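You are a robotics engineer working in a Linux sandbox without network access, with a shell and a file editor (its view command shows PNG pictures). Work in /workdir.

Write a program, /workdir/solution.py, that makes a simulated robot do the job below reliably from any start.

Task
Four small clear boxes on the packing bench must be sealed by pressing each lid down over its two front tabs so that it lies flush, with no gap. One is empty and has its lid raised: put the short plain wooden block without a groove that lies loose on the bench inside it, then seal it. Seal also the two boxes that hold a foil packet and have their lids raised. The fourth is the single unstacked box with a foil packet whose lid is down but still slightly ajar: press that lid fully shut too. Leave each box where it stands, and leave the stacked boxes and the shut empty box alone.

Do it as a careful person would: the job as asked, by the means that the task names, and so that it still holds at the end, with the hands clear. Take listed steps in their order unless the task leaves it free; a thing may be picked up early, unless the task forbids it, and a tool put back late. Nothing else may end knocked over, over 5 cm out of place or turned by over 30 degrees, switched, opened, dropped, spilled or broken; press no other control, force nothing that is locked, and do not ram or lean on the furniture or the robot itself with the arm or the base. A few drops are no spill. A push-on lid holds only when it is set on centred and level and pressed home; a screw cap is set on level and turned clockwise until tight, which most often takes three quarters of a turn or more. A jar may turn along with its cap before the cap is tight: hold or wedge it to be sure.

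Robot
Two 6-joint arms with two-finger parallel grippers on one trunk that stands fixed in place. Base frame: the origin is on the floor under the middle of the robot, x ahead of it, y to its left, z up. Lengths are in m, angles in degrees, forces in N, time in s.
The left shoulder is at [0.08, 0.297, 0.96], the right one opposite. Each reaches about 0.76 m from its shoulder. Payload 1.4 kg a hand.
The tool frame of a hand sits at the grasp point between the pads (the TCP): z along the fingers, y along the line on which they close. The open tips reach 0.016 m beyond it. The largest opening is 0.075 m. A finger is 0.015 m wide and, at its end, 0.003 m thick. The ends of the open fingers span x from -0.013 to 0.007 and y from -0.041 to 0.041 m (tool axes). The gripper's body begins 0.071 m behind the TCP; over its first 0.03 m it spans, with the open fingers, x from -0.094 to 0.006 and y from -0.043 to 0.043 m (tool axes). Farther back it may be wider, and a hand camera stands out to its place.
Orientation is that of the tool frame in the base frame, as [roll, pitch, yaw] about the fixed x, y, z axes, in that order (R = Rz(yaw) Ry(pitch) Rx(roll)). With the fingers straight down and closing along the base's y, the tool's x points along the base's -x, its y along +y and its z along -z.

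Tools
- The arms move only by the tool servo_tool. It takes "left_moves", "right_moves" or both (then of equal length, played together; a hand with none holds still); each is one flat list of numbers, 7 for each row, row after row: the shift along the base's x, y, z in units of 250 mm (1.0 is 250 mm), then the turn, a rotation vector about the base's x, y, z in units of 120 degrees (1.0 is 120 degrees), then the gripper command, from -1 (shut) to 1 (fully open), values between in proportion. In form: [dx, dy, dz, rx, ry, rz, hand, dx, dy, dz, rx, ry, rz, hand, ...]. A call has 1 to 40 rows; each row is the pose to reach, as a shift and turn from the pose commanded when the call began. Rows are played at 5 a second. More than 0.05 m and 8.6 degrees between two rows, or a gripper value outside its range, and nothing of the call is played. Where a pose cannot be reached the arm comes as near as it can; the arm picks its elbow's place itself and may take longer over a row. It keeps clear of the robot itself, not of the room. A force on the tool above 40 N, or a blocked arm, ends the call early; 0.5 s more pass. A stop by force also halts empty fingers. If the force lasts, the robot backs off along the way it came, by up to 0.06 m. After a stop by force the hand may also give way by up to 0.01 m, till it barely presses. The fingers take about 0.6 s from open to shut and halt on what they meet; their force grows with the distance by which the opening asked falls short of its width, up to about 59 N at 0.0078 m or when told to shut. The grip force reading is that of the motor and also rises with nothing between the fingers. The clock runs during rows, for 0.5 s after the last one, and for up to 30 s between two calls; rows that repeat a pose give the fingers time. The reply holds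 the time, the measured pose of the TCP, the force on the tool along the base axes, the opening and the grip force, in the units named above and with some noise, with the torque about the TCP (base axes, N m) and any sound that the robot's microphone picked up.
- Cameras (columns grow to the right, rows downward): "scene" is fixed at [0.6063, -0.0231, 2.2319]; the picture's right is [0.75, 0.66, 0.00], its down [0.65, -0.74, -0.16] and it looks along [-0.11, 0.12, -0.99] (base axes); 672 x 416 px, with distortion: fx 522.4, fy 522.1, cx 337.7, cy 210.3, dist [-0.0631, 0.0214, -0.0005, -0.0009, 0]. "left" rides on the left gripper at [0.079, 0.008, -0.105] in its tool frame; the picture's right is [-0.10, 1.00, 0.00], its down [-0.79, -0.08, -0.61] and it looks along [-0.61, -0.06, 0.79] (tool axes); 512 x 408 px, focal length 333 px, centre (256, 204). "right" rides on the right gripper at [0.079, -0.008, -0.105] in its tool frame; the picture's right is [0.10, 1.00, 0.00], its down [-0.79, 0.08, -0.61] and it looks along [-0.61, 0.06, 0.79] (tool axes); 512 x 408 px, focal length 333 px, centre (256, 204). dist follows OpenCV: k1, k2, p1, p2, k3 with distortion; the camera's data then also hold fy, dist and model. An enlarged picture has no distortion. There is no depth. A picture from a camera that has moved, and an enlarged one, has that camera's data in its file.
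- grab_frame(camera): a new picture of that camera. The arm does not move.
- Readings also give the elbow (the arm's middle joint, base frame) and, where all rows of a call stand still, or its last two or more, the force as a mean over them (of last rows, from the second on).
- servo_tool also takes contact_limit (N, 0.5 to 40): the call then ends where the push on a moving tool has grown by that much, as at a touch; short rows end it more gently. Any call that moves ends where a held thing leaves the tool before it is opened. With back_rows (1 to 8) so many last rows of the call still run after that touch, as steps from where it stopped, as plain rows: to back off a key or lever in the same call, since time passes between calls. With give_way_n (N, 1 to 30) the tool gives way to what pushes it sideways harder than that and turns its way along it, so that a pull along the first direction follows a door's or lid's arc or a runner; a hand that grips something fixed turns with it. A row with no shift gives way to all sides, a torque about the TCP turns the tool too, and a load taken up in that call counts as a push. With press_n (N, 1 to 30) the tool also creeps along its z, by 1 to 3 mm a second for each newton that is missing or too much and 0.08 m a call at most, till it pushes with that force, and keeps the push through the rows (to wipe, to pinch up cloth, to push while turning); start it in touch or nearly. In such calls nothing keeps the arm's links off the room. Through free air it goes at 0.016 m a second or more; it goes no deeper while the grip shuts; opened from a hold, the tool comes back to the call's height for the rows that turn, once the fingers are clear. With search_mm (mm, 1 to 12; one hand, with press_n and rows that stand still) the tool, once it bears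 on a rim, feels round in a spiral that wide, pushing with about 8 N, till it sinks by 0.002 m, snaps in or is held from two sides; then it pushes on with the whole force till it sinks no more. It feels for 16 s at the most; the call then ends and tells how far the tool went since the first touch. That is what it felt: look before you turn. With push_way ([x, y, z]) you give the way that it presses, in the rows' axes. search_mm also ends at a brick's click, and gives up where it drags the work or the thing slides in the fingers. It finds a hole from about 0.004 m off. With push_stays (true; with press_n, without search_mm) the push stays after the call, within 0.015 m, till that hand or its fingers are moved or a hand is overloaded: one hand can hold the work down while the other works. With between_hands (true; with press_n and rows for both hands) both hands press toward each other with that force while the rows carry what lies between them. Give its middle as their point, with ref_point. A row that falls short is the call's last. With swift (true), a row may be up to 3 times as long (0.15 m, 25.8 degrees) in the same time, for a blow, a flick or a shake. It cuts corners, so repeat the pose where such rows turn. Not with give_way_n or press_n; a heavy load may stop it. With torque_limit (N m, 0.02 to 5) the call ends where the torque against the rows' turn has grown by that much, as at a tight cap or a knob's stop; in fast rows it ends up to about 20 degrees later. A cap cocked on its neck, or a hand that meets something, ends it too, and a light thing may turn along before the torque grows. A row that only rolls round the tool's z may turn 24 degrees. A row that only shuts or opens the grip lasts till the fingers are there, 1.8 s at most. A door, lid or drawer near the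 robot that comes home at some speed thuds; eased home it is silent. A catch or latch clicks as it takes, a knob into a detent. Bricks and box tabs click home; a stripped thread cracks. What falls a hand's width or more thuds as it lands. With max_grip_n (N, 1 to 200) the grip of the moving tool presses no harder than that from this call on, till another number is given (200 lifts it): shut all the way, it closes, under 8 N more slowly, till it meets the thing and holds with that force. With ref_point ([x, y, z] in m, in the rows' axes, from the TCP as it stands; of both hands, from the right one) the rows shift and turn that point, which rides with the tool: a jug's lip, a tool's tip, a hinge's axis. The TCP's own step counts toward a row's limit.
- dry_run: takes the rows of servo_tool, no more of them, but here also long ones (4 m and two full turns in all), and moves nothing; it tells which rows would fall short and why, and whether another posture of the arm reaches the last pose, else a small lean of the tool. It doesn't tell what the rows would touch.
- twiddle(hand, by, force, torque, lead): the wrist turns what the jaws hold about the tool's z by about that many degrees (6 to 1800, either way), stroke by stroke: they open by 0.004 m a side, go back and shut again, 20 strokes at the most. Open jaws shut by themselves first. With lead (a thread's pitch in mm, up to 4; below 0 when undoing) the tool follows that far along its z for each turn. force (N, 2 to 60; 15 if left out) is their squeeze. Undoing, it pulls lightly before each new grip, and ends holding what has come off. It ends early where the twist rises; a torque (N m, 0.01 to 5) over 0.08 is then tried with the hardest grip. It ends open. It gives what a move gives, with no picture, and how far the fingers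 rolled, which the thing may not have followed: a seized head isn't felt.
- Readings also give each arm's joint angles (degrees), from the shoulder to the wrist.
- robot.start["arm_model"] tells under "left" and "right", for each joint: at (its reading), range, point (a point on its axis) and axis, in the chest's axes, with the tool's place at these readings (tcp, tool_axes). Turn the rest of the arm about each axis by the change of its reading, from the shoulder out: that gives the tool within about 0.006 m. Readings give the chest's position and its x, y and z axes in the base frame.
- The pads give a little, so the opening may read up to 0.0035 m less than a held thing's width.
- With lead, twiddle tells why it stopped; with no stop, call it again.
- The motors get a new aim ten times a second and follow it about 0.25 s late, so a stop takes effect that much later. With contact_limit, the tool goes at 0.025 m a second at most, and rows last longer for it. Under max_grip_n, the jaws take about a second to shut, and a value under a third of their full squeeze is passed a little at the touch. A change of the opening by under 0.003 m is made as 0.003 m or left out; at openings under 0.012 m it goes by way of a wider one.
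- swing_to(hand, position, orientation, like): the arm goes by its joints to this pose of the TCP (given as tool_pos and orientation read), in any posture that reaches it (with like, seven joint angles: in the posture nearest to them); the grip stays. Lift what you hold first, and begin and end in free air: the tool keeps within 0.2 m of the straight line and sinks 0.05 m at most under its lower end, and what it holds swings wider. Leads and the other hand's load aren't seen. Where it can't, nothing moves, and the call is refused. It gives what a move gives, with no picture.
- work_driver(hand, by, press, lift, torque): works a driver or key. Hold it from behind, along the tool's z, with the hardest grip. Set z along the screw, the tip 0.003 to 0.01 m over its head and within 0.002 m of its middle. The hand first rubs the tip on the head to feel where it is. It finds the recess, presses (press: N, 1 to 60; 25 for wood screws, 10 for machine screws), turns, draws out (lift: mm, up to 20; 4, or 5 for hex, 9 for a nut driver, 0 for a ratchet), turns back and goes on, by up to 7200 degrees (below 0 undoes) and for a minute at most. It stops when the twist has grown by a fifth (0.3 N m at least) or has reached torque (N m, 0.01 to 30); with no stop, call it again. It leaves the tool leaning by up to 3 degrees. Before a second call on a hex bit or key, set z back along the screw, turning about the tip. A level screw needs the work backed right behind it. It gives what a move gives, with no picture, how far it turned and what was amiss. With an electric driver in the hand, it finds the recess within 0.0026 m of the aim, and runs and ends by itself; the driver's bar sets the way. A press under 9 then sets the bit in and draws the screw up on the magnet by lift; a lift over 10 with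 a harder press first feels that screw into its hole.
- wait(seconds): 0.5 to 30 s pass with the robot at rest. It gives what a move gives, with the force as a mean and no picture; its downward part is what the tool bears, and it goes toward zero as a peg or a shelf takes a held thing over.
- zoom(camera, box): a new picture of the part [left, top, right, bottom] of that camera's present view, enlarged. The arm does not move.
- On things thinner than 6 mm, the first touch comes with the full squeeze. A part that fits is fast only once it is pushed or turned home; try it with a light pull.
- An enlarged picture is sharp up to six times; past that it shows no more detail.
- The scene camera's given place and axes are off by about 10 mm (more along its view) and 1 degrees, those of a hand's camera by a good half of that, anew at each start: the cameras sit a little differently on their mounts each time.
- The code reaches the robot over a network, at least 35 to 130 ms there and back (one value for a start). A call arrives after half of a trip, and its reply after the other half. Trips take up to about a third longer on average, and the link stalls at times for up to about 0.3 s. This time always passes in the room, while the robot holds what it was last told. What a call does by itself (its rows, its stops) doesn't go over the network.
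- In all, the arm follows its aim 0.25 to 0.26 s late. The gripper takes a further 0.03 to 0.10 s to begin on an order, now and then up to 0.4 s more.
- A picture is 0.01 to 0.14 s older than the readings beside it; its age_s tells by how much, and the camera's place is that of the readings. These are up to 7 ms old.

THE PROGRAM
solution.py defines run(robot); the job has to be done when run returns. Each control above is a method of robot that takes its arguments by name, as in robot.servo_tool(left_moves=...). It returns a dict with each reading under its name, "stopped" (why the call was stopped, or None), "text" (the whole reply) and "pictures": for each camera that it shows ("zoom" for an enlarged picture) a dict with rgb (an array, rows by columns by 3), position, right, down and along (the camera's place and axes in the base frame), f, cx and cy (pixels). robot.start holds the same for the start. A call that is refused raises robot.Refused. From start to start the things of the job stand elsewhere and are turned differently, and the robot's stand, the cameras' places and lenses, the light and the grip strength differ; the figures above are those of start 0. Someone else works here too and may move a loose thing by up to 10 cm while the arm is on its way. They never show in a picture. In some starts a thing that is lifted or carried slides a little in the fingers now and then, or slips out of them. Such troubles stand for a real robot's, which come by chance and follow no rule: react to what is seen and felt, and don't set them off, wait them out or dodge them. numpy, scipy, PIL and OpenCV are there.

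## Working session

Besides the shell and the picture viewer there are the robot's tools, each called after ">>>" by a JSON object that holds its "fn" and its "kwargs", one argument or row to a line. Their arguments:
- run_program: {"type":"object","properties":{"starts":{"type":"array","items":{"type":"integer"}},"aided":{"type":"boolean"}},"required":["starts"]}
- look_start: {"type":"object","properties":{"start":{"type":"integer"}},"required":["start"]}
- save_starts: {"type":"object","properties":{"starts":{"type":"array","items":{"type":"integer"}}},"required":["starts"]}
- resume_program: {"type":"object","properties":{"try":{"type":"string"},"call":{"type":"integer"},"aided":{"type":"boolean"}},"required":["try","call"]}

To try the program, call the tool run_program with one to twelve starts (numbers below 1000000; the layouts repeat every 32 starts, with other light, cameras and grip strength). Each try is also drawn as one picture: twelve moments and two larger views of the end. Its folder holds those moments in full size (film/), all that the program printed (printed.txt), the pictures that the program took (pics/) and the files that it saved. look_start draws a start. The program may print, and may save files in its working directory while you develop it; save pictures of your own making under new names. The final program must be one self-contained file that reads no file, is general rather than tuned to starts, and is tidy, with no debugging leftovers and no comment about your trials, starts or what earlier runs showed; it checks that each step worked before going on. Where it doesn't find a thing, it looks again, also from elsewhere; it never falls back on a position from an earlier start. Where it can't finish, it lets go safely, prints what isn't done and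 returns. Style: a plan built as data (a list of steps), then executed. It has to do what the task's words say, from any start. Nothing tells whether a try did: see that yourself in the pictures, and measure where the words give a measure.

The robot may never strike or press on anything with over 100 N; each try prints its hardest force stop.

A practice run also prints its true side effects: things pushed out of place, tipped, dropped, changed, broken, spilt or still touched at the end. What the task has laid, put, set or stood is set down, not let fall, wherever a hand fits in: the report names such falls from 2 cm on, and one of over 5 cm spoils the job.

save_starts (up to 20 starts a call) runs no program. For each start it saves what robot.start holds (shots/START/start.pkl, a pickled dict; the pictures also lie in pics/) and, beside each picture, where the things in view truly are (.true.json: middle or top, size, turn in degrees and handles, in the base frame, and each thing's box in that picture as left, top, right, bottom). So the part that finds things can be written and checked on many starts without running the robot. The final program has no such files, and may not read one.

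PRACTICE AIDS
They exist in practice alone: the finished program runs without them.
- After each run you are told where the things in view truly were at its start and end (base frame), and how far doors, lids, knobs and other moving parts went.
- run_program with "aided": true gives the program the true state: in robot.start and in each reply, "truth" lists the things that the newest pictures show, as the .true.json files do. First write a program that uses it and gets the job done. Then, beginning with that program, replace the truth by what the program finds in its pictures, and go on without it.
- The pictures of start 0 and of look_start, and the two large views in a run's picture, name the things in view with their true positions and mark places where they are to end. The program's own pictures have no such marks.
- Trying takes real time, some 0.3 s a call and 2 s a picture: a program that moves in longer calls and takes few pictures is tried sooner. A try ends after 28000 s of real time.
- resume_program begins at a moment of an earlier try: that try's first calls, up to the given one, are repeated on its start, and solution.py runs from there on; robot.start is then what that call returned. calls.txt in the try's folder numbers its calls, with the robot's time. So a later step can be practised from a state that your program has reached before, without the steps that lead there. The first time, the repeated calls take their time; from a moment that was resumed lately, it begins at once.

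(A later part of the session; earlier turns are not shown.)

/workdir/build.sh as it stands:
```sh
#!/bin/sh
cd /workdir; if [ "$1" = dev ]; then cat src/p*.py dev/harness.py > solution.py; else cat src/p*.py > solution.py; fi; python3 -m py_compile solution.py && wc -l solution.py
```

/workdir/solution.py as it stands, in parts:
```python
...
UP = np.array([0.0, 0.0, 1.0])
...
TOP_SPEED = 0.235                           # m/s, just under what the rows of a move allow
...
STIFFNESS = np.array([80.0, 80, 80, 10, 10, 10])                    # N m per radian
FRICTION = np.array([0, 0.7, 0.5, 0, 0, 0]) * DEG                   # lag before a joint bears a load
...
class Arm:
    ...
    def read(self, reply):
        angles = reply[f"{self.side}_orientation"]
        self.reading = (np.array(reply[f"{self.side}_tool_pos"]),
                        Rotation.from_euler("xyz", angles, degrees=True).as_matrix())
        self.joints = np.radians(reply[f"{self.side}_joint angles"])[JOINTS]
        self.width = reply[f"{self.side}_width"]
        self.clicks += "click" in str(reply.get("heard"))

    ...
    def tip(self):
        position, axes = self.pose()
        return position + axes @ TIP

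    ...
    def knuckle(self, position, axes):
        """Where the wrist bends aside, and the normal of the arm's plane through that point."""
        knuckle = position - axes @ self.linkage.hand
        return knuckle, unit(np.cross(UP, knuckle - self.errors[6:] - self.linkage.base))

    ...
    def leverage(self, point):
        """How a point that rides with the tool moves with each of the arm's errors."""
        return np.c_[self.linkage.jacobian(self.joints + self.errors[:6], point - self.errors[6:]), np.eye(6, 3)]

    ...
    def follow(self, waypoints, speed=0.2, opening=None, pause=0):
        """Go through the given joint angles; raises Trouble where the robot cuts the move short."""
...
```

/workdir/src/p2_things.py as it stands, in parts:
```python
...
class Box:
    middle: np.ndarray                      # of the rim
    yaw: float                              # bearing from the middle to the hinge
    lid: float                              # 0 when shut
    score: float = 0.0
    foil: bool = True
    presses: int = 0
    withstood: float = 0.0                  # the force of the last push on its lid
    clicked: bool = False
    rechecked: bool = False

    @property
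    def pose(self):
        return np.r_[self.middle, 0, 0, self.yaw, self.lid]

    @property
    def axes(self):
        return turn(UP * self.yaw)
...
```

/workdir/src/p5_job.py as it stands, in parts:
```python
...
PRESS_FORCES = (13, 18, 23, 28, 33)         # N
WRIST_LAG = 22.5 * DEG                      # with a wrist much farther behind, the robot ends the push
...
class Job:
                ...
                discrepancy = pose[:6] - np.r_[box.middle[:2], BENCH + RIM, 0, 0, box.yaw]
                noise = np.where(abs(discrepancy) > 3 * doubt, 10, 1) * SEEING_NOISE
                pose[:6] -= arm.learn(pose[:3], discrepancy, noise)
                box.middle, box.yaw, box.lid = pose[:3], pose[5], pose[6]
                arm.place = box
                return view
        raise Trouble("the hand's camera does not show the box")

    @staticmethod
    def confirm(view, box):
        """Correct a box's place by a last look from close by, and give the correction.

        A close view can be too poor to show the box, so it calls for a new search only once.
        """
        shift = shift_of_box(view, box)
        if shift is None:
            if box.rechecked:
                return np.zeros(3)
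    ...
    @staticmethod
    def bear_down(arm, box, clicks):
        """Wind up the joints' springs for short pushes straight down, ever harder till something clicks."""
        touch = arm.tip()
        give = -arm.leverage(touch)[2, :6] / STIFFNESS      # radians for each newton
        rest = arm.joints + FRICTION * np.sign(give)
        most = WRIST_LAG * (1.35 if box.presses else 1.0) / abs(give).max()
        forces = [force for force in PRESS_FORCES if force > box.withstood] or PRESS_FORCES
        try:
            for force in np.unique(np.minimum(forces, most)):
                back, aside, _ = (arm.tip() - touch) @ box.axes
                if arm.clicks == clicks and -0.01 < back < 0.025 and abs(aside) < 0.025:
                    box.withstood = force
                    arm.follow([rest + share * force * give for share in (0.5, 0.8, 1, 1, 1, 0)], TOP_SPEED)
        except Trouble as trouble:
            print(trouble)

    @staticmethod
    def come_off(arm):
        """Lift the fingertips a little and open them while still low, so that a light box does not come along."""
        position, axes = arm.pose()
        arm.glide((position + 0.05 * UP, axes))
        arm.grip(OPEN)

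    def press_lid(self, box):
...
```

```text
truly, at the start (base frame, m): highest block of the red basin middle [0.22, -0.217, 0.771], turned -67.0 degrees; reserve clear box top [0.342, -0.176, 0.763], turned -93.0 degrees; reserve clear box lid middle [0.396, -0.179, 0.841], turned to 85.0 degrees (shut 0.0, open 175.0); top box of the fourth front stack from the left li middle [0.403, 0.262, 0.841], turned to 80.0 degrees (shut 0.0, open 175.0); top box of the third front stack from the left lid middle [0.372, 0.043, 0.841], turned to 80.0 degrees (shut 0.0, open 175.0); single packed box lid middle [0.766, 0.06, 0.801], turned to 3.8 degrees (shut 0.0, open 175.0); reserve clear box middle [0.34, -0.176, 0.773], turned -93.0 degrees; boxed foil packet middle [0.321, 0.045, 0.775], turned -93.0 degrees; top box of the third front stack from the left middle [0.321, 0.045, 0.773], turned -93.0 degrees; boxed foil packet middle [0.357, 0.264, 0.775], turned -93.0 degrees; top box of the fourth front stack from the left middle [0.352, 0.264, 0.773], turned -93.0 degrees; square foil scrap middle [0.443, -0.153, 0.763], its own corners [[0.456, -0.136, 0.76], [0.423, -0.143, 0.76], [0.429, -0.171, 0.764], [0.462, -0.163, 0.765]], 100% lying open; half-round grooved block middle [0.551, -0.257, 0.9], turned 154.0 degrees; loose foil packet middle [0.473, -0.089, 0.771], turned -4.0 degrees; grooved block middle [0.565, -0.229, 0.869], turned -5.0 degrees; half-round grooved block middle [0.546, -0.287, 0.882], turned 143.0 degrees
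truly, at the end (base frame, m): highest block of the red basin middle [0.347, -0.176, 0.775], turned -93.0 degrees; reserve clear box top [0.342, -0.176, 0.763], turned -93.0 degrees; reserve clear box lid middle [0.341, -0.176, 0.794], turned to -0.0 degrees (shut 0.0, open 175.0); top box of the fourth front stack from the left li middle [0.353, 0.264, 0.794], turned to -0.0 degrees (shut 0.0, open 175.0); top box of the third front stack from the left lid middle [0.322, 0.045, 0.794], turned to -0.0 degrees (shut 0.0, open 175.0); single packed box lid middle [0.769, 0.061, 0.797], turned to -0.0 degrees (shut 0.0, open 175.0)
truly, parts that move: reserve clear box lid turns from 0 (shut) to 175 (open) degrees: 85 at the start, -0 to 85 on the way, -0 at the end; top box of the fourth front stack from the left li turns from 0 (shut) to 175 (open) degrees: 80 at the start, -0 to 80 on the way, -0 at the end; top box of the third front stack from the left lid turns from 0 (shut) to 175 (open) degrees: 80 at the start, -0 to 80 on the way, -0 at the end; single packed box lid turns from 0 (shut) to 175 (open) degrees: 3.8 at the start, -0 to 3.8 on the way, -0 at the end; empty clear box lid turns from 0 (shut) to 175 (open) degrees: 0 at the start, 0 to 0 on the way, 0 at the end; stacked clear box lid turns from 0 (shut) to 175 (open) degrees: -0 at the start, -0 to -0 on the way, -0 at the end; stacked clear box lid turns from 0 (shut) to 175 (open) degrees: -0 at the start, -0 to -0 on the way, -0 at the end; stacked clear box lid turns from 0 (shut) to 175 (open) degrees: -0 at the start, -0 to -0 on the way, -0 at the end
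done: look over the bench
done: put the block into the empty box
done: lower the lid of the empty box
done: press home the lid of the empty box
done: lower the lid of the first open box
done: press home the lid of the first open box
done: lower the lid of the second open box
done: press home the lid of the second open box
done: press home the lid of the ajar box
done: clear the hands

start 700055: the program ran to its end; ended at 220 s after 120 calls; force stops 0; side effects: none; picture: runs/043_start700055/film.png
truly, at the start (base frame, m): highest block of the red basin middle [0.296, -0.11, 0.771], turned -172.0 degrees; reserve clear box top [0.412, -0.063, 0.763], turned -88.0 degrees; reserve clear box lid middle [0.466, -0.061, 0.841], turned to 85.0 degrees (shut 0.0, open 175.0); top box of the fourth front stack from the left li middle [0.436, 0.379, 0.841], turned to 80.0 degrees (shut 0.0, open 175.0); top box of the third front stack from the left lid middle [0.424, 0.158, 0.841], turned to 80.0 degrees (shut 0.0, open 175.0); single packed box lid middle [0.815, 0.208, 0.801], turned to 3.8 degrees (shut 0.0, open 175.0); boxed foil packet middle [0.372, 0.156, 0.775], turned -88.0 degrees; boxed foil packet middle [0.39, 0.377, 0.775], turned -88.0 degrees; top box of the fourth front stack from the left middle [0.385, 0.377, 0.773], turned -88.0 degrees; top box of the third front stack from the left middle [0.373, 0.156, 0.773], turned -88.0 degrees; reserve clear box middle [0.41, -0.063, 0.773], turned -88.0 degrees; square foil scrap middle [0.51, -0.031, 0.763], its own corners [[0.522, -0.013, 0.76], [0.489, -0.023, 0.76], [0.498, -0.05, 0.764], [0.53, -0.04, 0.765]], 100% lying open; long foil scrap middle [0.466, 0.465, 0.761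], its own corners [[0.452, 0.491, 0.76], [0.458, 0.436, 0.76], [0.481, 0.438, 0.76], [0.475, 0.493, 0.76]], 100% lying open; loose foil packet middle [0.535, 0.035, 0.771], turned 1.0 degrees; teal flowered mat middle [0.584, 0.316, 0.762], its own corners [[0.49, 0.389, 0.762], [0.487, 0.25, 0.762], [0.677, 0.245, 0.762], [0.68, 0.384, 0.762]], 100% lying open; empty clear box lid middle [0.573, 0.452, 0.794], turned to 0.0 degrees (shut 0.0, open 175.0)
truly, at the end (base frame, m): highest block of the red basin middle [0.414, -0.066, 0.775], turned -88.0 degrees; reserve clear box top [0.412, -0.062, 0.763], turned -88.0 degrees; reserve clear box lid middle [0.411, -0.063, 0.794], turned to -0.0 degrees (shut 0.0, open 175.0); top box of the fourth front stack from the left li middle [0.386, 0.377, 0.794], turned to -0.0 degrees (shut 0.0, open 175.0); top box of the third front stack from the left lid middle [0.373, 0.156, 0.794], turned to -0.0 degrees (shut 0.0, open 175.0); single packed box lid middle [0.814, 0.208, 0.797], turned to -0.0 degrees (shut 0.0, open 175.0)
truly, parts that move: reserve clear box lid turns from 0 (shut) to 175 (open) degrees: 85 at the start, -0 to 85 on the way, -0 at the end; top box of the fourth front stack from the left li turns from 0 (shut) to 175 (open) degrees: 80 at the start, -0 to 80 on the way, -0 at the end; top box of the third front stack from the left lid turns from 0 (shut) to 175 (open) degrees: 80 at the start, -0 to 80 on the way, -0 at the end; single packed box lid turns from 0 (shut) to 175 (open) degrees: 3.8 at the start, -0 to 3.8 on the way, -0 at the end; empty clear box lid turns from 0 (shut) to 175 (open) degrees: 0 at the start, 0 to 0 on the way, 0 at the end; stacked clear box lid turns from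 0 (shut) to 175 (open) degrees: -0 at the start, -0 to -0 on the way, -0 at the end; stacked clear box lid turns from 0 (shut) to 175 (open) degrees: -0 at the start, -0 to -0 on the way, -0 at the end; stacked clear box lid turns from 0 (shut) to 175 (open) degrees: -0 at the start, -0 to -0 on the way, -0 at the end
done: look over the bench
done: put the block into the empty box
done: lower the lid of the empty box
done: press home the lid of the empty box
done: lower the lid of the first open box
done: press home the lid of the first open box
done: lower the lid of the second open box
done: press home the lid of the second open box
done: press home the lid of the ajar box
done: clear the hands

start 700088: the program ran to its end; ended at 243 s after 126 calls; force stops 1, the hardest at 40 N; side effects: none; picture: runs/043_start700088/film.png
truly, at the start (base frame, m): highest block of the red basin middle [0.225, 0.009, 0.771], turned -80.0 degrees; reserve clear box top [0.324, -0.108, 0.763], turned -105.0 degrees; reserve clear box lid middle [0.376, -0.122, 0.841], turned to 85.0 degrees (shut 0.0, open 175.0); top box of the fourth front stack from the left li middle [0.427, 0.292, 0.841], turned to 80.0 degrees (shut 0.0, open 175.0); top box of the third front stack from the left lid middle [0.381, 0.076, 0.841], turned to 80.0 degrees (shut 0.0, open 175.0); single packed box lid middle [0.775, 0.066, 0.801], turned to 3.8 degrees (shut 0.0, open 175.0); reserve clear box middle [0.322, -0.108, 0.773], turned -105.0 degrees; boxed foil packet middle [0.382, 0.298, 0.775], turned -97.0 degrees; top box of the fourth front stack from the left middle [0.376, 0.299, 0.773], turned -97.0 degrees; boxed foil packet middle [0.33, 0.083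, 0.775], turned -97.0 degrees; top box of the third front stack from the left middle [0.33, 0.082, 0.773], turned -97.0 degrees; square foil scrap middle [0.437, -0.124, 0.763], its own corners [[0.452, -0.108, 0.76], [0.419, -0.113, 0.76], [0.423, -0.141, 0.764], [0.456, -0.135, 0.765]], 100% lying open; loose foil packet middle [0.472, -0.062, 0.771], turned -8.0 degrees; long foil scrap middle [0.47, 0.373, 0.761], its own corners [[0.46, 0.401, 0.76], [0.457, 0.346, 0.76], [0.48, 0.345, 0.76], [0.483, 0.4, 0.76]], 100% lying open; half-round grooved block middle [0.538, -0.235, 0.9], turned 150.0 degrees; teal flowered mat middle [0.564, 0.208, 0.762], its own corners [[0.482, 0.295, 0.762], [0.457, 0.158, 0.762], [0.644, 0.124, 0.762], [0.669, 0.261, 0.762]], 100% lying open
truly, at the end (base frame, m): highest block of the red basin middle [0.335, -0.111, 0.775], turned -106.0 degrees; reserve clear box top [0.324, -0.108, 0.763], turned -105.0 degrees; reserve clear box lid middle [0.322, -0.108, 0.794], turned to -0.0 degrees (shut 0.0, open 175.0); top box of the fourth front stack from the left li middle [0.377, 0.298, 0.794], turned to -0.0 degrees (shut 0.0, open 175.0); top box of the third front stack from the left lid middle [0.331, 0.083, 0.794], turned to -0.0 degrees (shut 0.0, open 175.0); single packed box lid middle [0.783, 0.066, 0.797], turned to -0.0 degrees (shut 0.0, open 175.0); grooved block middle [0.485, -0.432, 0.885], turned -117.0 degrees
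truly, parts that move: reserve clear box lid turns from 0 (shut) to 175 (open) degrees: 85 at the start, -0 to 85 on the way, -0 at the end; top box of the fourth front stack from the left li turns from 0 (shut) to 175 (open) degrees: 80 at the start, -0 to 80 on the way, -0 at the end; top box of the third front stack from the left lid turns from 0 (shut) to 175 (open) degrees: 80 at the start, -0 to 80 on the way, -0 at the end; single packed box lid turns from 0 (shut) to 175 (open) degrees: 3.8 at the start, -0 to 3.8 on the way, -0 at the end; empty clear box lid turns from 0 (shut) to 175 (open) degrees: 0 at the start, 0 to 0 on the way, 0 at the end; stacked clear box lid turns from 0 (shut) to 175 (open) degrees: -0 at the start, -0 to -0 on the way, -0 at the end; stacked clear box lid turns from 0 (shut) to 175 (open) degrees: -0 at the start, -0 to -0 on the way, -0 at the end; stacked clear box lid turns from 0 (shut) to 175 (open) degrees: -0 at the start, -0 to -0 on the way, -0 at the end
done: look over the bench
done: put the block into the empty box
done: lower the lid of the empty box
the right arm did not finish its move (stopped in row 5 (right hand): the force on the tool passed its limit at 40 N (the readings are from after the stop); the commanded pose is now the measured one)
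done: press home the lid of the empty box
done: lower the lid of the first open box
done: press home the lid of the first open box
done: lower the lid of the second open box
done: press home the lid of the second open box
done: press home the lid of the ajar box
done: clear the hands

start 700108: the program ran to its end; ended at 224 s after 116 calls; force stops 0; side effects: none; picture: runs/043_start700108/film.png
truly, at the start (base frame, m): highest block of the red basin middle [0.241, -0.189, 0.771], turned -137.0 degrees; reserve clear box top [0.406, -0.118, 0.763], turned -87.0 degrees; reserve clear box lid middle [0.46, -0.115, 0.841], turned to 85.0 degrees (shut 0.0, open 175.0); top box of the fourth front stack from the left li middle [0.419, 0.324, 0.841], turned to 80.0 degrees (shut 0.0, open 175.0); top box of the third front stack from the left lid middle [0.412, 0.103, 0.841], turned to 80.0 degrees (shut 0.0, open 175.0); single packed box lid middle [0.801, 0.163, 0.801], turned to 3.8 degrees (shut 0.0, open 175.0); boxed foil packet middle [0.36, 0.1, 0.775], turned -87.0 degrees; top box of the third front stack from the left middle [0.361, 0.1, 0.773], turned -87.0 degrees; reserve clear box middle [0.404, -0.118, 0.773], turned -87.0 degrees; boxed foil packet middle [0.373, 0.321, 0.775], turned -87.0 degrees; top box of the fourth front stack from the left middle [0.368, 0.321, 0.773], turned -87.0 degrees; square foil scrap middle [0.503, -0.084, 0.763], its own corners [[0.514, -0.065, 0.76], [0.482, -0.076, 0.76], [0.491, -0.103, 0.764], [0.524, -0.092, 0.765]], 100% lying open; loose foil packet middle [0.526, -0.017, 0.771], turned 2.0 degrees; blue flowered mat middle [0.576, 0.116, 0.762], its own corners [[0.482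, 0.189, 0.762], [0.483, 0.044, 0.762], [0.667, 0.044, 0.762], [0.667, 0.189, 0.762]], 100% lying open; teal flowered mat middle [0.568, 0.265, 0.762], its own corners [[0.472, 0.336, 0.762], [0.472, 0.197, 0.762], [0.662, 0.197, 0.762], [0.662, 0.336, 0.762]], 100% lying open; long foil scrap middle [0.446, 0.411, 0.761], its own corners [[0.431, 0.436, 0.76], [0.439, 0.382, 0.76], [0.461, 0.385, 0.76], [0.454, 0.439, 0.76]], 100% lying open
truly, at the end (base frame, m): highest block of the red basin middle [0.41, -0.119, 0.775], turned -87.0 degrees; reserve clear box top [0.406, -0.118, 0.763], turned -87.0 degrees; reserve clear box lid middle [0.404, -0.118, 0.794], turned to -0.0 degrees (shut 0.0, open 175.0); top box of the fourth front stack from the left li middle [0.368, 0.321, 0.794], turned to -0.0 degrees (shut 0.0, open 175.0); top box of the third front stack from the left lid middle [0.361, 0.1, 0.794], turned to -0.0 degrees (shut 0.0, open 175.0); single packed box lid middle [0.807, 0.163, 0.797], turned to -0.0 degrees (shut 0.0, open 175.0)
truly, parts that move: reserve clear box lid turns from 0 (shut) to 175 (open) degrees: 85 at the start, -0 to 85 on the way, -0 at the end; top box of the fourth front stack from the left li turns from 0 (shut) to 175 (open) degrees: 80 at the start, -0 to 80 on the way, -0 at the end; top box of the third front stack from the left lid turns from 0 (shut) to 175 (open) degrees: 80 at the start, -0 to 80 on the way, -0 at the end; single packed box lid turns from 0 (shut) to 175 (open) degrees: 3.8 at the start, -0 to 3.8 on the way, -0 at the end; empty clear box lid turns from 0 (shut) to 175 (open) degrees: 0 at the start, 0 to 0 on the way, 0 at the end; stacked clear box lid turns from 0 (shut) to 175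 (open) degrees: -0 at the start, -0 to -0 on the way, -0 at the end; stacked clear box lid turns from 0 (shut) to 175 (open) degrees: -0 at the start, -0 to -0 on the way, -0 at the end; stacked clear box lid turns from 0 (shut) to 175 (open) degrees: -0 at the start, -0 to -0 on the way, -0 at the end
done: look over the bench
done: put the block into the empty box
done: lower the lid of the empty box
done: press home the lid of the empty box
done: lower the lid of the first open box
done: press home the lid of the first open box
done: lower the lid of the second open box
done: press home the lid of the second open box
done: press home the lid of the ajar box
done: clear the hands

start 700127: the program ran to its end; ended at 229 s after 116 calls; force stops 0; side effects: none; picture: runs/043_start700127/film.png
truly, at the start (base frame, m): highest block of the red basin middle [0.279, -0.013, 0.771], turned 109.0 degrees; reserve clear box top [0.325, -0.227, 0.763], turned -129.0 degrees; reserve clear box lid middle [0.367, -0.261, 0.841], turned to 85.0 degrees (shut 0.0, open 175.0); top box of the fourth front stack from the left li middle [0.634, 0.089, 0.841], turned to 80.0 degrees (shut 0.0, open 175.0); top box of the third front stack from the left lid middle [0.479, -0.069, 0.841], turned to 80.0 degrees (shut 0.0, open 175.0); single packed box lid middle [0.807, -0.287, 0.801], turned to 3.8 degrees (shut 0.0, open 175.0); half-round grooved block middle [0.445, -0.416, 0.9], turned 118.0 degrees; half-round grooved block middle [0.353, -0.464, 0.9], turned -140.0 degrees; grooved block middle [0.353, -0.457, 0.883], turned -135.0 degrees; half-round grooved block middle [0.424, -0.437, 0.882], turned 106.0 degrees; reserve clear box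 middle [0.324, -0.226, 0.773], turned -129.0 degrees; grooved block middle [0.473, -0.401, 0.869], turned -41.0 degrees; grooved block middle [0.475, -0.422, 0.895], turned -63.0 degrees; square foil scrap middle [0.42, -0.268, 0.763], its own corners [[0.441, -0.262, 0.76], [0.41, -0.248, 0.76], [0.398, -0.274, 0.764], [0.43, -0.288, 0.765]], 100% lying open; grooved block middle [0.428, -0.454, 0.865], turned -57.0 degrees; loose foil packet middle [0.482, -0.234, 0.771], turned -40.0 degrees
truly, at the end (base frame, m): highest block of the red basin middle [0.326, -0.229, 0.775], turned 51.0 degrees; reserve clear box top [0.325, -0.227, 0.763], turned -129.0 degrees; reserve clear box lid middle [0.324, -0.226, 0.794], turned to -0.0 degrees (shut 0.0, open 175.0); top box of the fourth front stack from the left li middle [0.594, 0.121, 0.794], turned to -0.0 degrees (shut 0.0, open 175.0); top box of the third front stack from the left lid middle [0.44, -0.037, 0.794], turned to -0.0 degrees (shut 0.0, open 175.0); single packed box lid middle [0.808, -0.299, 0.797], turned to -0.0 degrees (shut 0.0, open 175.0); grooved block middle [0.295, -0.554, 0.885], turned -149.0 degrees; half-round grooved block middle [0.302, -0.585, 0.887], turned -137.0 degrees; grooved block middle [0.251, -0.629, 0.847], turned 112.0 degrees; half-round grooved block middle [0.296, -0.635, 0.894], turned -143.0 degrees; grooved block middle [0.3, -0.627, 0.878], turned -137.0 degrees; half-round grooved block middle [0.297, -0.613, 0.848], turned -50.0 degrees; grooved block middle [0.317, -0.651, 0.881], turned -137.0 degrees; half-round grooved block middle [0.339, -0.553, 0.877], turned -109.0 degrees; half-round grooved block middle [0.353, -0.464, 0.9], turned -140.0 degrees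; grooved block middle [0.331, -0.576, 0.847], turned -40.0 degrees
truly, parts that move: reserve clear box lid turns from 0 (shut) to 175 (open) degrees: 85 at the start, -0 to 85 on the way, -0 at the end; top box of the fourth front stack from the left li turns from 0 (shut) to 175 (open) degrees: 80 at the start, -0 to 80 on the way, -0 at the end; top box of the third front stack from the left lid turns from 0 (shut) to 175 (open) degrees: 80 at the start, -0 to 80 on the way, -0 at the end; single packed box lid turns from 0 (shut) to 175 (open) degrees: 3.8 at the start, -0 to 3.8 on the way, -0 at the end; empty clear box lid turns from 0 (shut) to 175 (open) degrees: 0 at the start, 0 to 0 on the way, 0 at the end; stacked clear box lid turns from 0 (shut) to 175 (open) degrees: -0 at the start, -0 to -0 on the way, -0 at the end; stacked clear box lid turns from 0 (shut) to 175 (open) degrees: -0 at the start, -0 to -0 on the way, -0 at the end; stacked clear box lid turns from 0 (shut) to 175 (open) degrees: -0 at the start, -0 to -0 on the way, -0 at the end
done: look over the bench
done: put the block into the empty box
done: lower the lid of the empty box
done: press home the lid of the empty box
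done: lower the lid of the first open box
done: press home the lid of the first open box
done: lower the lid of the second open box
done: press home the lid of the second open box
done: press home the lid of the ajar box
done: clear the hands

start 700149: the program ran to its end; ended at 215 s after 116 calls; force stops 0; side effects: none; picture: runs/043_start700149/film.png
truly, at the start (base frame, m): highest block of the red basin middle [0.25, -0.275, 0.771], turned -1.0 degrees; reserve clear box top [0.407, -0.396, 0.763], turned -90.0 degrees; reserve clear box lid middle [0.46, -0.396, 0.841], turned to 85.0 degrees (shut 0.0, open 175.0); top box of the fourth front stack from the left li middle [0.449, 0.044, 0.841], turned to 80.0 degrees (shut 0.0, open 175.0); top box of the third front stack from the left lid middle [0.428, -0.176, 0.841], turned to 80.0 degrees (shut 0.0, open 175.0); single packed box lid middle [0.82, -0.142, 0.801], turned to 3.8 degrees (shut 0.0, open 175.0); boxed foil packet middle [0.403, 0.045, 0.775], turned -90.0 degrees; top box of the fourth front stack from the left middle [0.398, 0.045, 0.773], turned -90.0 degrees; reserve clear box middle [0.405, -0.396, 0.773], turned -90.0 degrees; boxed foil packet middle [0.376, -0.175, 0.775], turned -90.0 degrees; top box of the third front stack from the left middle [0.376, -0.175, 0.773], turned -90.0 degrees; long foil scrap middle [0.483, 0.129, 0.761], its own corners [[0.47, 0.156, 0.76], [0.473, 0.101, 0.76], [0.496, 0.102, 0.76], [0.492, 0.157, 0.76]], 100% lying open; square foil scrap middle [0.506, -0.369, 0.763], its own corners [[0.518, -0.351, 0.76], [0.486, -0.359, 0.76], [0.493, -0.387, 0.764], [0.526, -0.378, 0.765]], 100% lying open; loose foil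 packet middle [0.533, -0.304, 0.771], turned -1.0 degrees; empty clear box lid middle [0.589, 0.112, 0.794], turned to 0.0 degrees (shut 0.0, open 175.0); half-round grooved block middle [0.618, -0.468, 0.9], turned 156.0 degrees
truly, at the end (base frame, m): highest block of the red basin middle [0.41, -0.393, 0.775], turned -91.0 degrees; reserve clear box top [0.407, -0.395, 0.763], turned -90.0 degrees; reserve clear box lid middle [0.405, -0.395, 0.794], turned to -0.0 degrees (shut 0.0, open 175.0); top box of the fourth front stack from the left li middle [0.399, 0.044, 0.794], turned to -0.0 degrees (shut 0.0, open 175.0); top box of the third front stack from the left lid middle [0.377, -0.175, 0.794], turned to -0.0 degrees (shut 0.0, open 175.0); single packed box lid middle [0.822, -0.145, 0.797], turned to -0.0 degrees (shut 0.0, open 175.0)
truly, parts that move: reserve clear box lid turns from 0 (shut) to 175 (open) degrees: 85 at the start, -0 to 85 on the way, -0 at the end; top box of the fourth front stack from the left li turns from 0 (shut) to 175 (open) degrees: 80 at the start, -0 to 80 on the way, -0 at the end; top box of the third front stack from the left lid turns from 0 (shut) to 175 (open) degrees: 80 at the start, -0 to 80 on the way, -0 at the end; single packed box lid turns from 0 (shut) to 175 (open) degrees: 3.8 at the start, -0 to 3.8 on the way, -0 at the end; empty clear box lid turns from 0 (shut) to 175 (open) degrees: 0 at the start, 0 to 0 on the way, 0 at the end; stacked clear box lid turns from 0 (shut) to 175 (open) degrees: -0 at the start, -0 to -0 on the way, -0 at the end; stacked clear box lid turns from 0 (shut) to 175 (open) degrees: -0 at the start, -0 to -0 on the way, -0 at the end; stacked clear box lid turns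 from 0 (shut) to 175 (open) degrees: -0 at the start, -0 to -0 on the way, -0 at the end
done: look over the bench
done: put the block into the empty box
done: lower the lid of the empty box
done: press home the lid of the empty box
done: lower the lid of the first open box
done: press home the lid of the first open box
done: lower the lid of the second open box
done: press home the lid of the second open box
done: press home the lid of the ajar box
done: clear the hands

start 700185: the program ran to its end; ended at 268 s after 152 calls; force stops 0; side effects: none; picture: runs/043_start700185/film.png
truly, at the start (base frame, m): highest block of the red basin middle [0.223, -0.079, 0.771], turned -2.0 degrees; reserve clear box top [0.337, -0.151, 0.763], turned -94.0 degrees; reserve clear box lid middle [0.391, -0.155, 0.841], turned to 85.0 degrees (shut 0.0, open 175.0); top box of the fourth front stack from the left li middle [0.404, 0.285, 0.841], turned to 80.0 degrees (shut 0.0, open 175.0); top box of the third front stack from the left lid middle [0.37, 0.067, 0.841], turned to 80.0 degrees (shut 0.0, open 175.0); single packed box lid middle [0.764, 0.079, 0.801], turned to 3.8 degrees (shut 0.0, open 175.0); boxed foil packet middle [0.319, 0.07, 0.775], turned -94.0 degrees; reserve clear box middle [0.335, -0.151, 0.773], turned -94.0 degrees; top box of the third front stack from the left middle [0.319, 0.07, 0.773], turned -94.0 degrees; boxed foil packet middle [0.358, 0.288, 0.775], turned -94.0 degrees; top box of the fourth front stack from the left middle [0.353, 0.288, 0.773], turned -94.0 degrees; square foil scrap middle [0.437, -0.13, 0.763], its own corners [[0.451, -0.113, 0.76], [0.418, -0.12, 0.76], [0.424, -0.147,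 0.764], [0.457, -0.14, 0.765]], 100% lying open; loose foil packet middle [0.469, -0.067, 0.771], turned -5.0 degrees; half-round grooved block middle [0.544, -0.235, 0.9], turned 153.0 degrees; grooved block middle [0.558, -0.208, 0.869], turned -6.0 degrees; half-round grooved block middle [0.539, -0.265, 0.882], turned 142.0 degrees
truly, at the end (base frame, m): highest block of the red basin middle [0.343, -0.162, 0.775], turned 87.0 degrees; reserve clear box top [0.337, -0.151, 0.763], turned -94.0 degrees; reserve clear box lid middle [0.336, -0.151, 0.794], turned to -0.0 degrees (shut 0.0, open 175.0); top box of the fourth front stack from the left li middle [0.354, 0.288, 0.794], turned to -0.0 degrees (shut 0.0, open 175.0); top box of the third front stack from the left lid middle [0.32, 0.07, 0.794], turned to -0.0 degrees (shut 0.0, open 175.0); single packed box lid middle [0.768, 0.081, 0.797], turned to -0.0 degrees (shut 0.0, open 175.0); grooved block middle [0.502, -0.435, 0.885], turned -114.0 degrees; grooved block middle [0.51, -0.522, 0.847], turned 148.0 degrees
truly, parts that move: reserve clear box lid turns from 0 (shut) to 175 (open) degrees: 85 at the start, -0 to 85 on the way, -0 at the end; top box of the fourth front stack from the left li turns from 0 (shut) to 175 (open) degrees: 80 at the start, -0 to 80 on the way, -0 at the end; top box of the third front stack from the left lid turns from 0 (shut) to 175 (open) degrees: 80 at the start, -0 to 80 on the way, -0 at the end; single packed box lid turns from 0 (shut) to 175 (open) degrees: 3.8 at the start, -0 to 3.8 on the way, -0 at the end; empty clear box lid turns from 0 (shut) to 175 (open) degrees: 0 at the start, 0 to 0 on the way, 0 at the end; stacked clear box lid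 turns from 0 (shut) to 175 (open) degrees: -0 at the start, -0 to -0 on the way, -0 at the end; stacked clear box lid turns from 0 (shut) to 175 (open) degrees: -0 at the start, -0 to -0 on the way, -0 at the end; stacked clear box lid turns from 0 (shut) to 175 (open) degrees: -0 at the start, -0 to -0 on the way, -0 at the end
done: look over the bench
done: put the block into the empty box
done: lower the lid of the empty box
done: press home the lid of the empty box
done: lower the lid of the first open box
done: press home the lid of the first open box
done: lower the lid of the second open box
done: press home the lid of the second open box
done: press home the lid of the ajar box
done: clear the hands

start 700214: the program ran to its end; ended at 229 s after 122 calls; force stops 0; side effects: none; picture: runs/043_start700214/film.png
truly, at the start (base frame, m): highest block of the red basin middle [0.209, -0.25, 0.771], turned 43.0 degrees; reserve clear box top [0.352, -0.156, 0.763], turned -92.0 degrees; reserve clear box lid middle [0.406, -0.158, 0.841], turned to 85.0 degrees (shut 0.0, open 175.0); top box of the fourth front stack from the left li middle [0.405, 0.282, 0.841], turned to 80.0 degrees (shut 0.0, open 175.0); top box of the third front stack from the left lid middle [0.378, 0.063, 0.841], turned to 80.0 degrees (shut 0.0, open 175.0); single packed box lid middle [0.771, 0.088, 0.801], turned to 3.8 degrees (shut 0.0, open 175.0); boxed foil packet middle [0.326, 0.065, 0.775], turned -92.0 degrees; top box of the third front stack from the left middle [0.327, 0.065, 0.773], turned -92.0 degrees; reserve clear box middle [0.35, -0.156, 0.773], turned -92.0 degrees; boxed foil packet middle [0.359, 0.284, 0.775], turned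 -92.0 degrees; top box of the fourth front stack from the left middle [0.354, 0.284, 0.773], turned -92.0 degrees; square foil scrap middle [0.452, -0.132, 0.763], its own corners [[0.465, -0.114, 0.76], [0.432, -0.122, 0.76], [0.439, -0.149, 0.764], [0.472, -0.141, 0.765]], 100% lying open; loose foil packet middle [0.481, -0.067, 0.771], turned -3.0 degrees; blue flowered mat middle [0.542, 0.061, 0.762], its own corners [[0.456, 0.142, 0.762], [0.443, -0.002, 0.762], [0.627, -0.019, 0.762], [0.64, 0.125, 0.762]], 100% lying open; half-round grooved block middle [0.562, -0.233, 0.9], turned 155.0 degrees; teal flowered mat middle [0.548, 0.211, 0.762], its own corners [[0.459, 0.29, 0.762], [0.447, 0.151, 0.762], [0.636, 0.134, 0.762], [0.648, 0.272, 0.762]], 100% lying open
truly, at the end (base frame, m): highest block of the red basin middle [0.364, -0.16, 0.775], turned 87.0 degrees; reserve clear box top [0.351, -0.156, 0.763], turned -92.0 degrees; reserve clear box lid middle [0.35, -0.156, 0.794], turned to -0.0 degrees (shut 0.0, open 175.0); top box of the fourth front stack from the left li middle [0.354, 0.284, 0.794], turned to -0.0 degrees (shut 0.0, open 175.0); top box of the third front stack from the left lid middle [0.328, 0.065, 0.794], turned to -0.0 degrees (shut 0.0, open 175.0); single packed box lid middle [0.776, 0.088, 0.797], turned to -0.0 degrees (shut 0.0, open 175.0)
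truly, parts that move: reserve clear box lid turns from 0 (shut) to 175 (open) degrees: 85 at the start, -0 to 85.1 on the way, -0 at the end; top box of the fourth front stack from the left li turns from 0 (shut) to 175 (open) degrees: 80 at the start, -0 to 80 on the way, -0 at the end; top box of the third front stack from the left lid turns from 0 (shut) to 175 (open) degrees: 80 at the start, -0 to 80 on the way, -0 at the end; single packed box lid turns from 0 (shut) to 175 (open) degrees: 3.8 at the start, -0 to 3.8 on the way, -0 at the end; empty clear box lid turns from 0 (shut) to 175 (open) degrees: 0 at the start, 0 to 0 on the way, 0 at the end; stacked clear box lid turns from 0 (shut) to 175 (open) degrees: -0 at the start, -0 to -0 on the way, -0 at the end; stacked clear box lid turns from 0 (shut) to 175 (open) degrees: -0 at the start, -0 to -0 on the way, -0 at the end; stacked clear box lid turns from 0 (shut) to 175 (open) degrees: -0 at the start, -0 to -0 on the way, -0 at the end
done: look over the bench
done: put the block into the empty box
done: lower the lid of the empty box
done: press home the lid of the empty box
done: lower the lid of the first open box
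done: press home the lid of the first open box
done: lower the lid of the second open box
done: press home the lid of the second open box
done: press home the lid of the ajar box
done: clear the hands
```

```bash
cd /workdir
tail -32 runs/043_start700008/calls.txt | tr '\n' ';'
```

```text
112 204.0 s servo_tool;113 205.2 s servo_tool;114 206.4 s servo_tool;115 209.3 s servo_tool;116 212.9 s servo_tool;117 216.5 s servo_tool;118 218.1 s servo_tool;119 221.2 s servo_tool;120 223.2 s servo_tool;121 229.5 s servo_tool;122 229.6 s zoom;123 229.7 s zoom;124 229.7 s zoom;125 229.8 s zoom;126 229.9 s zoom;127 230.0 s zoom;128 230.1 s zoom;129 230.2 s zoom;130 239.0 s servo_tool;131 239.1 s grab_frame;132 239.3 s zoom;133 242.9 s servo_tool;134 245.1 s servo_tool;135 245.2 s grab_frame;136 246.9 s servo_tool;137 248.1 s servo_tool;138 249.3 s servo_tool;139 253.5 s servo_tool;140 254.9 s servo_tool;141 257.3 s servo_tool;142 259.4 s servo_tool;143 265.6 s servo_tool;
```

View /workdir/runs/043_start700008/film.png

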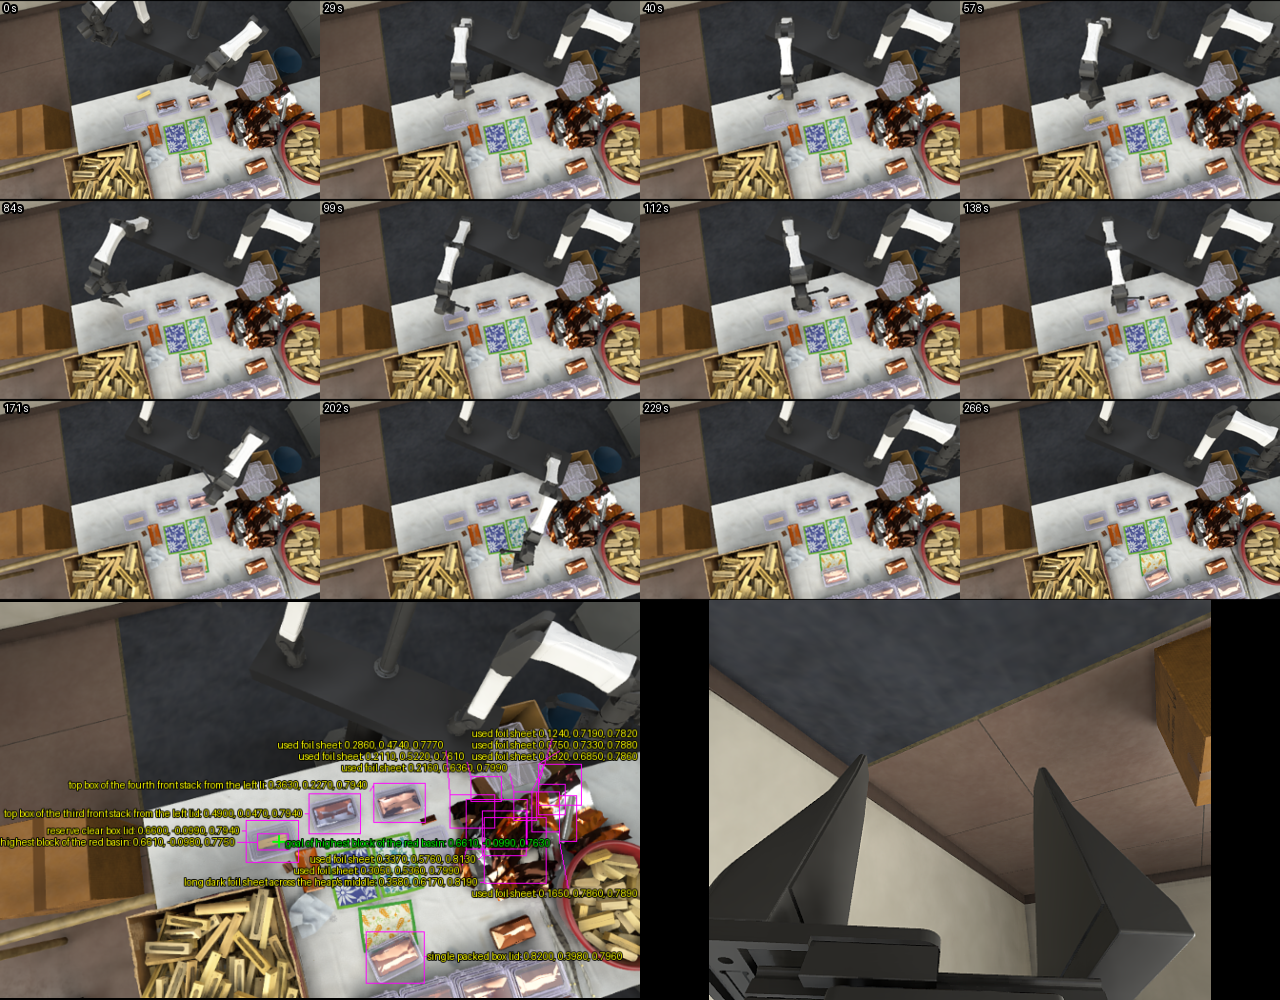

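```bash
cd /workdir && python3 - <<'EOF'
s=open('src/p5_job.py').read()
a=s.index('    def bear_down('); b=s.index('    @staticmethod\n    def come_off(')
s=s[:a]+'''    def bear_down(arm, box, clicks):
        """Wind up the joints' springs for short pushes, ever harder till something clicks.

        The arm is softest across its own plane: if the box creeps that way, the next push slants against it.
        """
        touch, across = arm.tip(), arm.knuckle(*arm.pose())[1]
        give = -arm.leverage(touch)[:3, :6] / STIFFNESS     # radians for each newton that the lid pushes back
        rest = arm.joints + FRICTION * np.sign(UP @ give)
        most = WRIST_LAG * (1.35 if box.presses else 1.0) / abs(UP @ give).max()
        forces = [force for force in PRESS_FORCES if force > box.withstood] or PRESS_FORCES
        try:
            for force in np.unique(np.minimum(forces, most)):
                box.withstood, wound = force, force * (UP + box.slant * across) @ give
                arm.follow([rest + share * wound for share in (0.5, 0.8, 1, 1, 1, 0)], TOP_SPEED)
                creep = arm.tip() - touch
                box.slant = np.clip(box.slant + creep @ across / 0.12, -0.2, 0.2)
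                back, aside, _ = creep @ box.axes
                if arm.clicks > clicks or not (-0.01 < back < 0.025 and abs(aside) < 0.025):
                    return
        except Trouble as trouble:
            print(trouble)

'''+s[b:]
open('src/p5_job.py','w').write(s)
s=open('src/p2_things.py').read()
s=s.replace('''    clicked: bool = False
''','''    slant: float = 0.0                      # the sideways share of the next one
    clicked: bool = False
''')
open('src/p2_things.py','w').write(s)
EOF
./build.sh dev; echo '_mp=make_plan; make_plan=lambda:_mp()[-1:]' >> solution.py
```

```text
1507 solution.py
```

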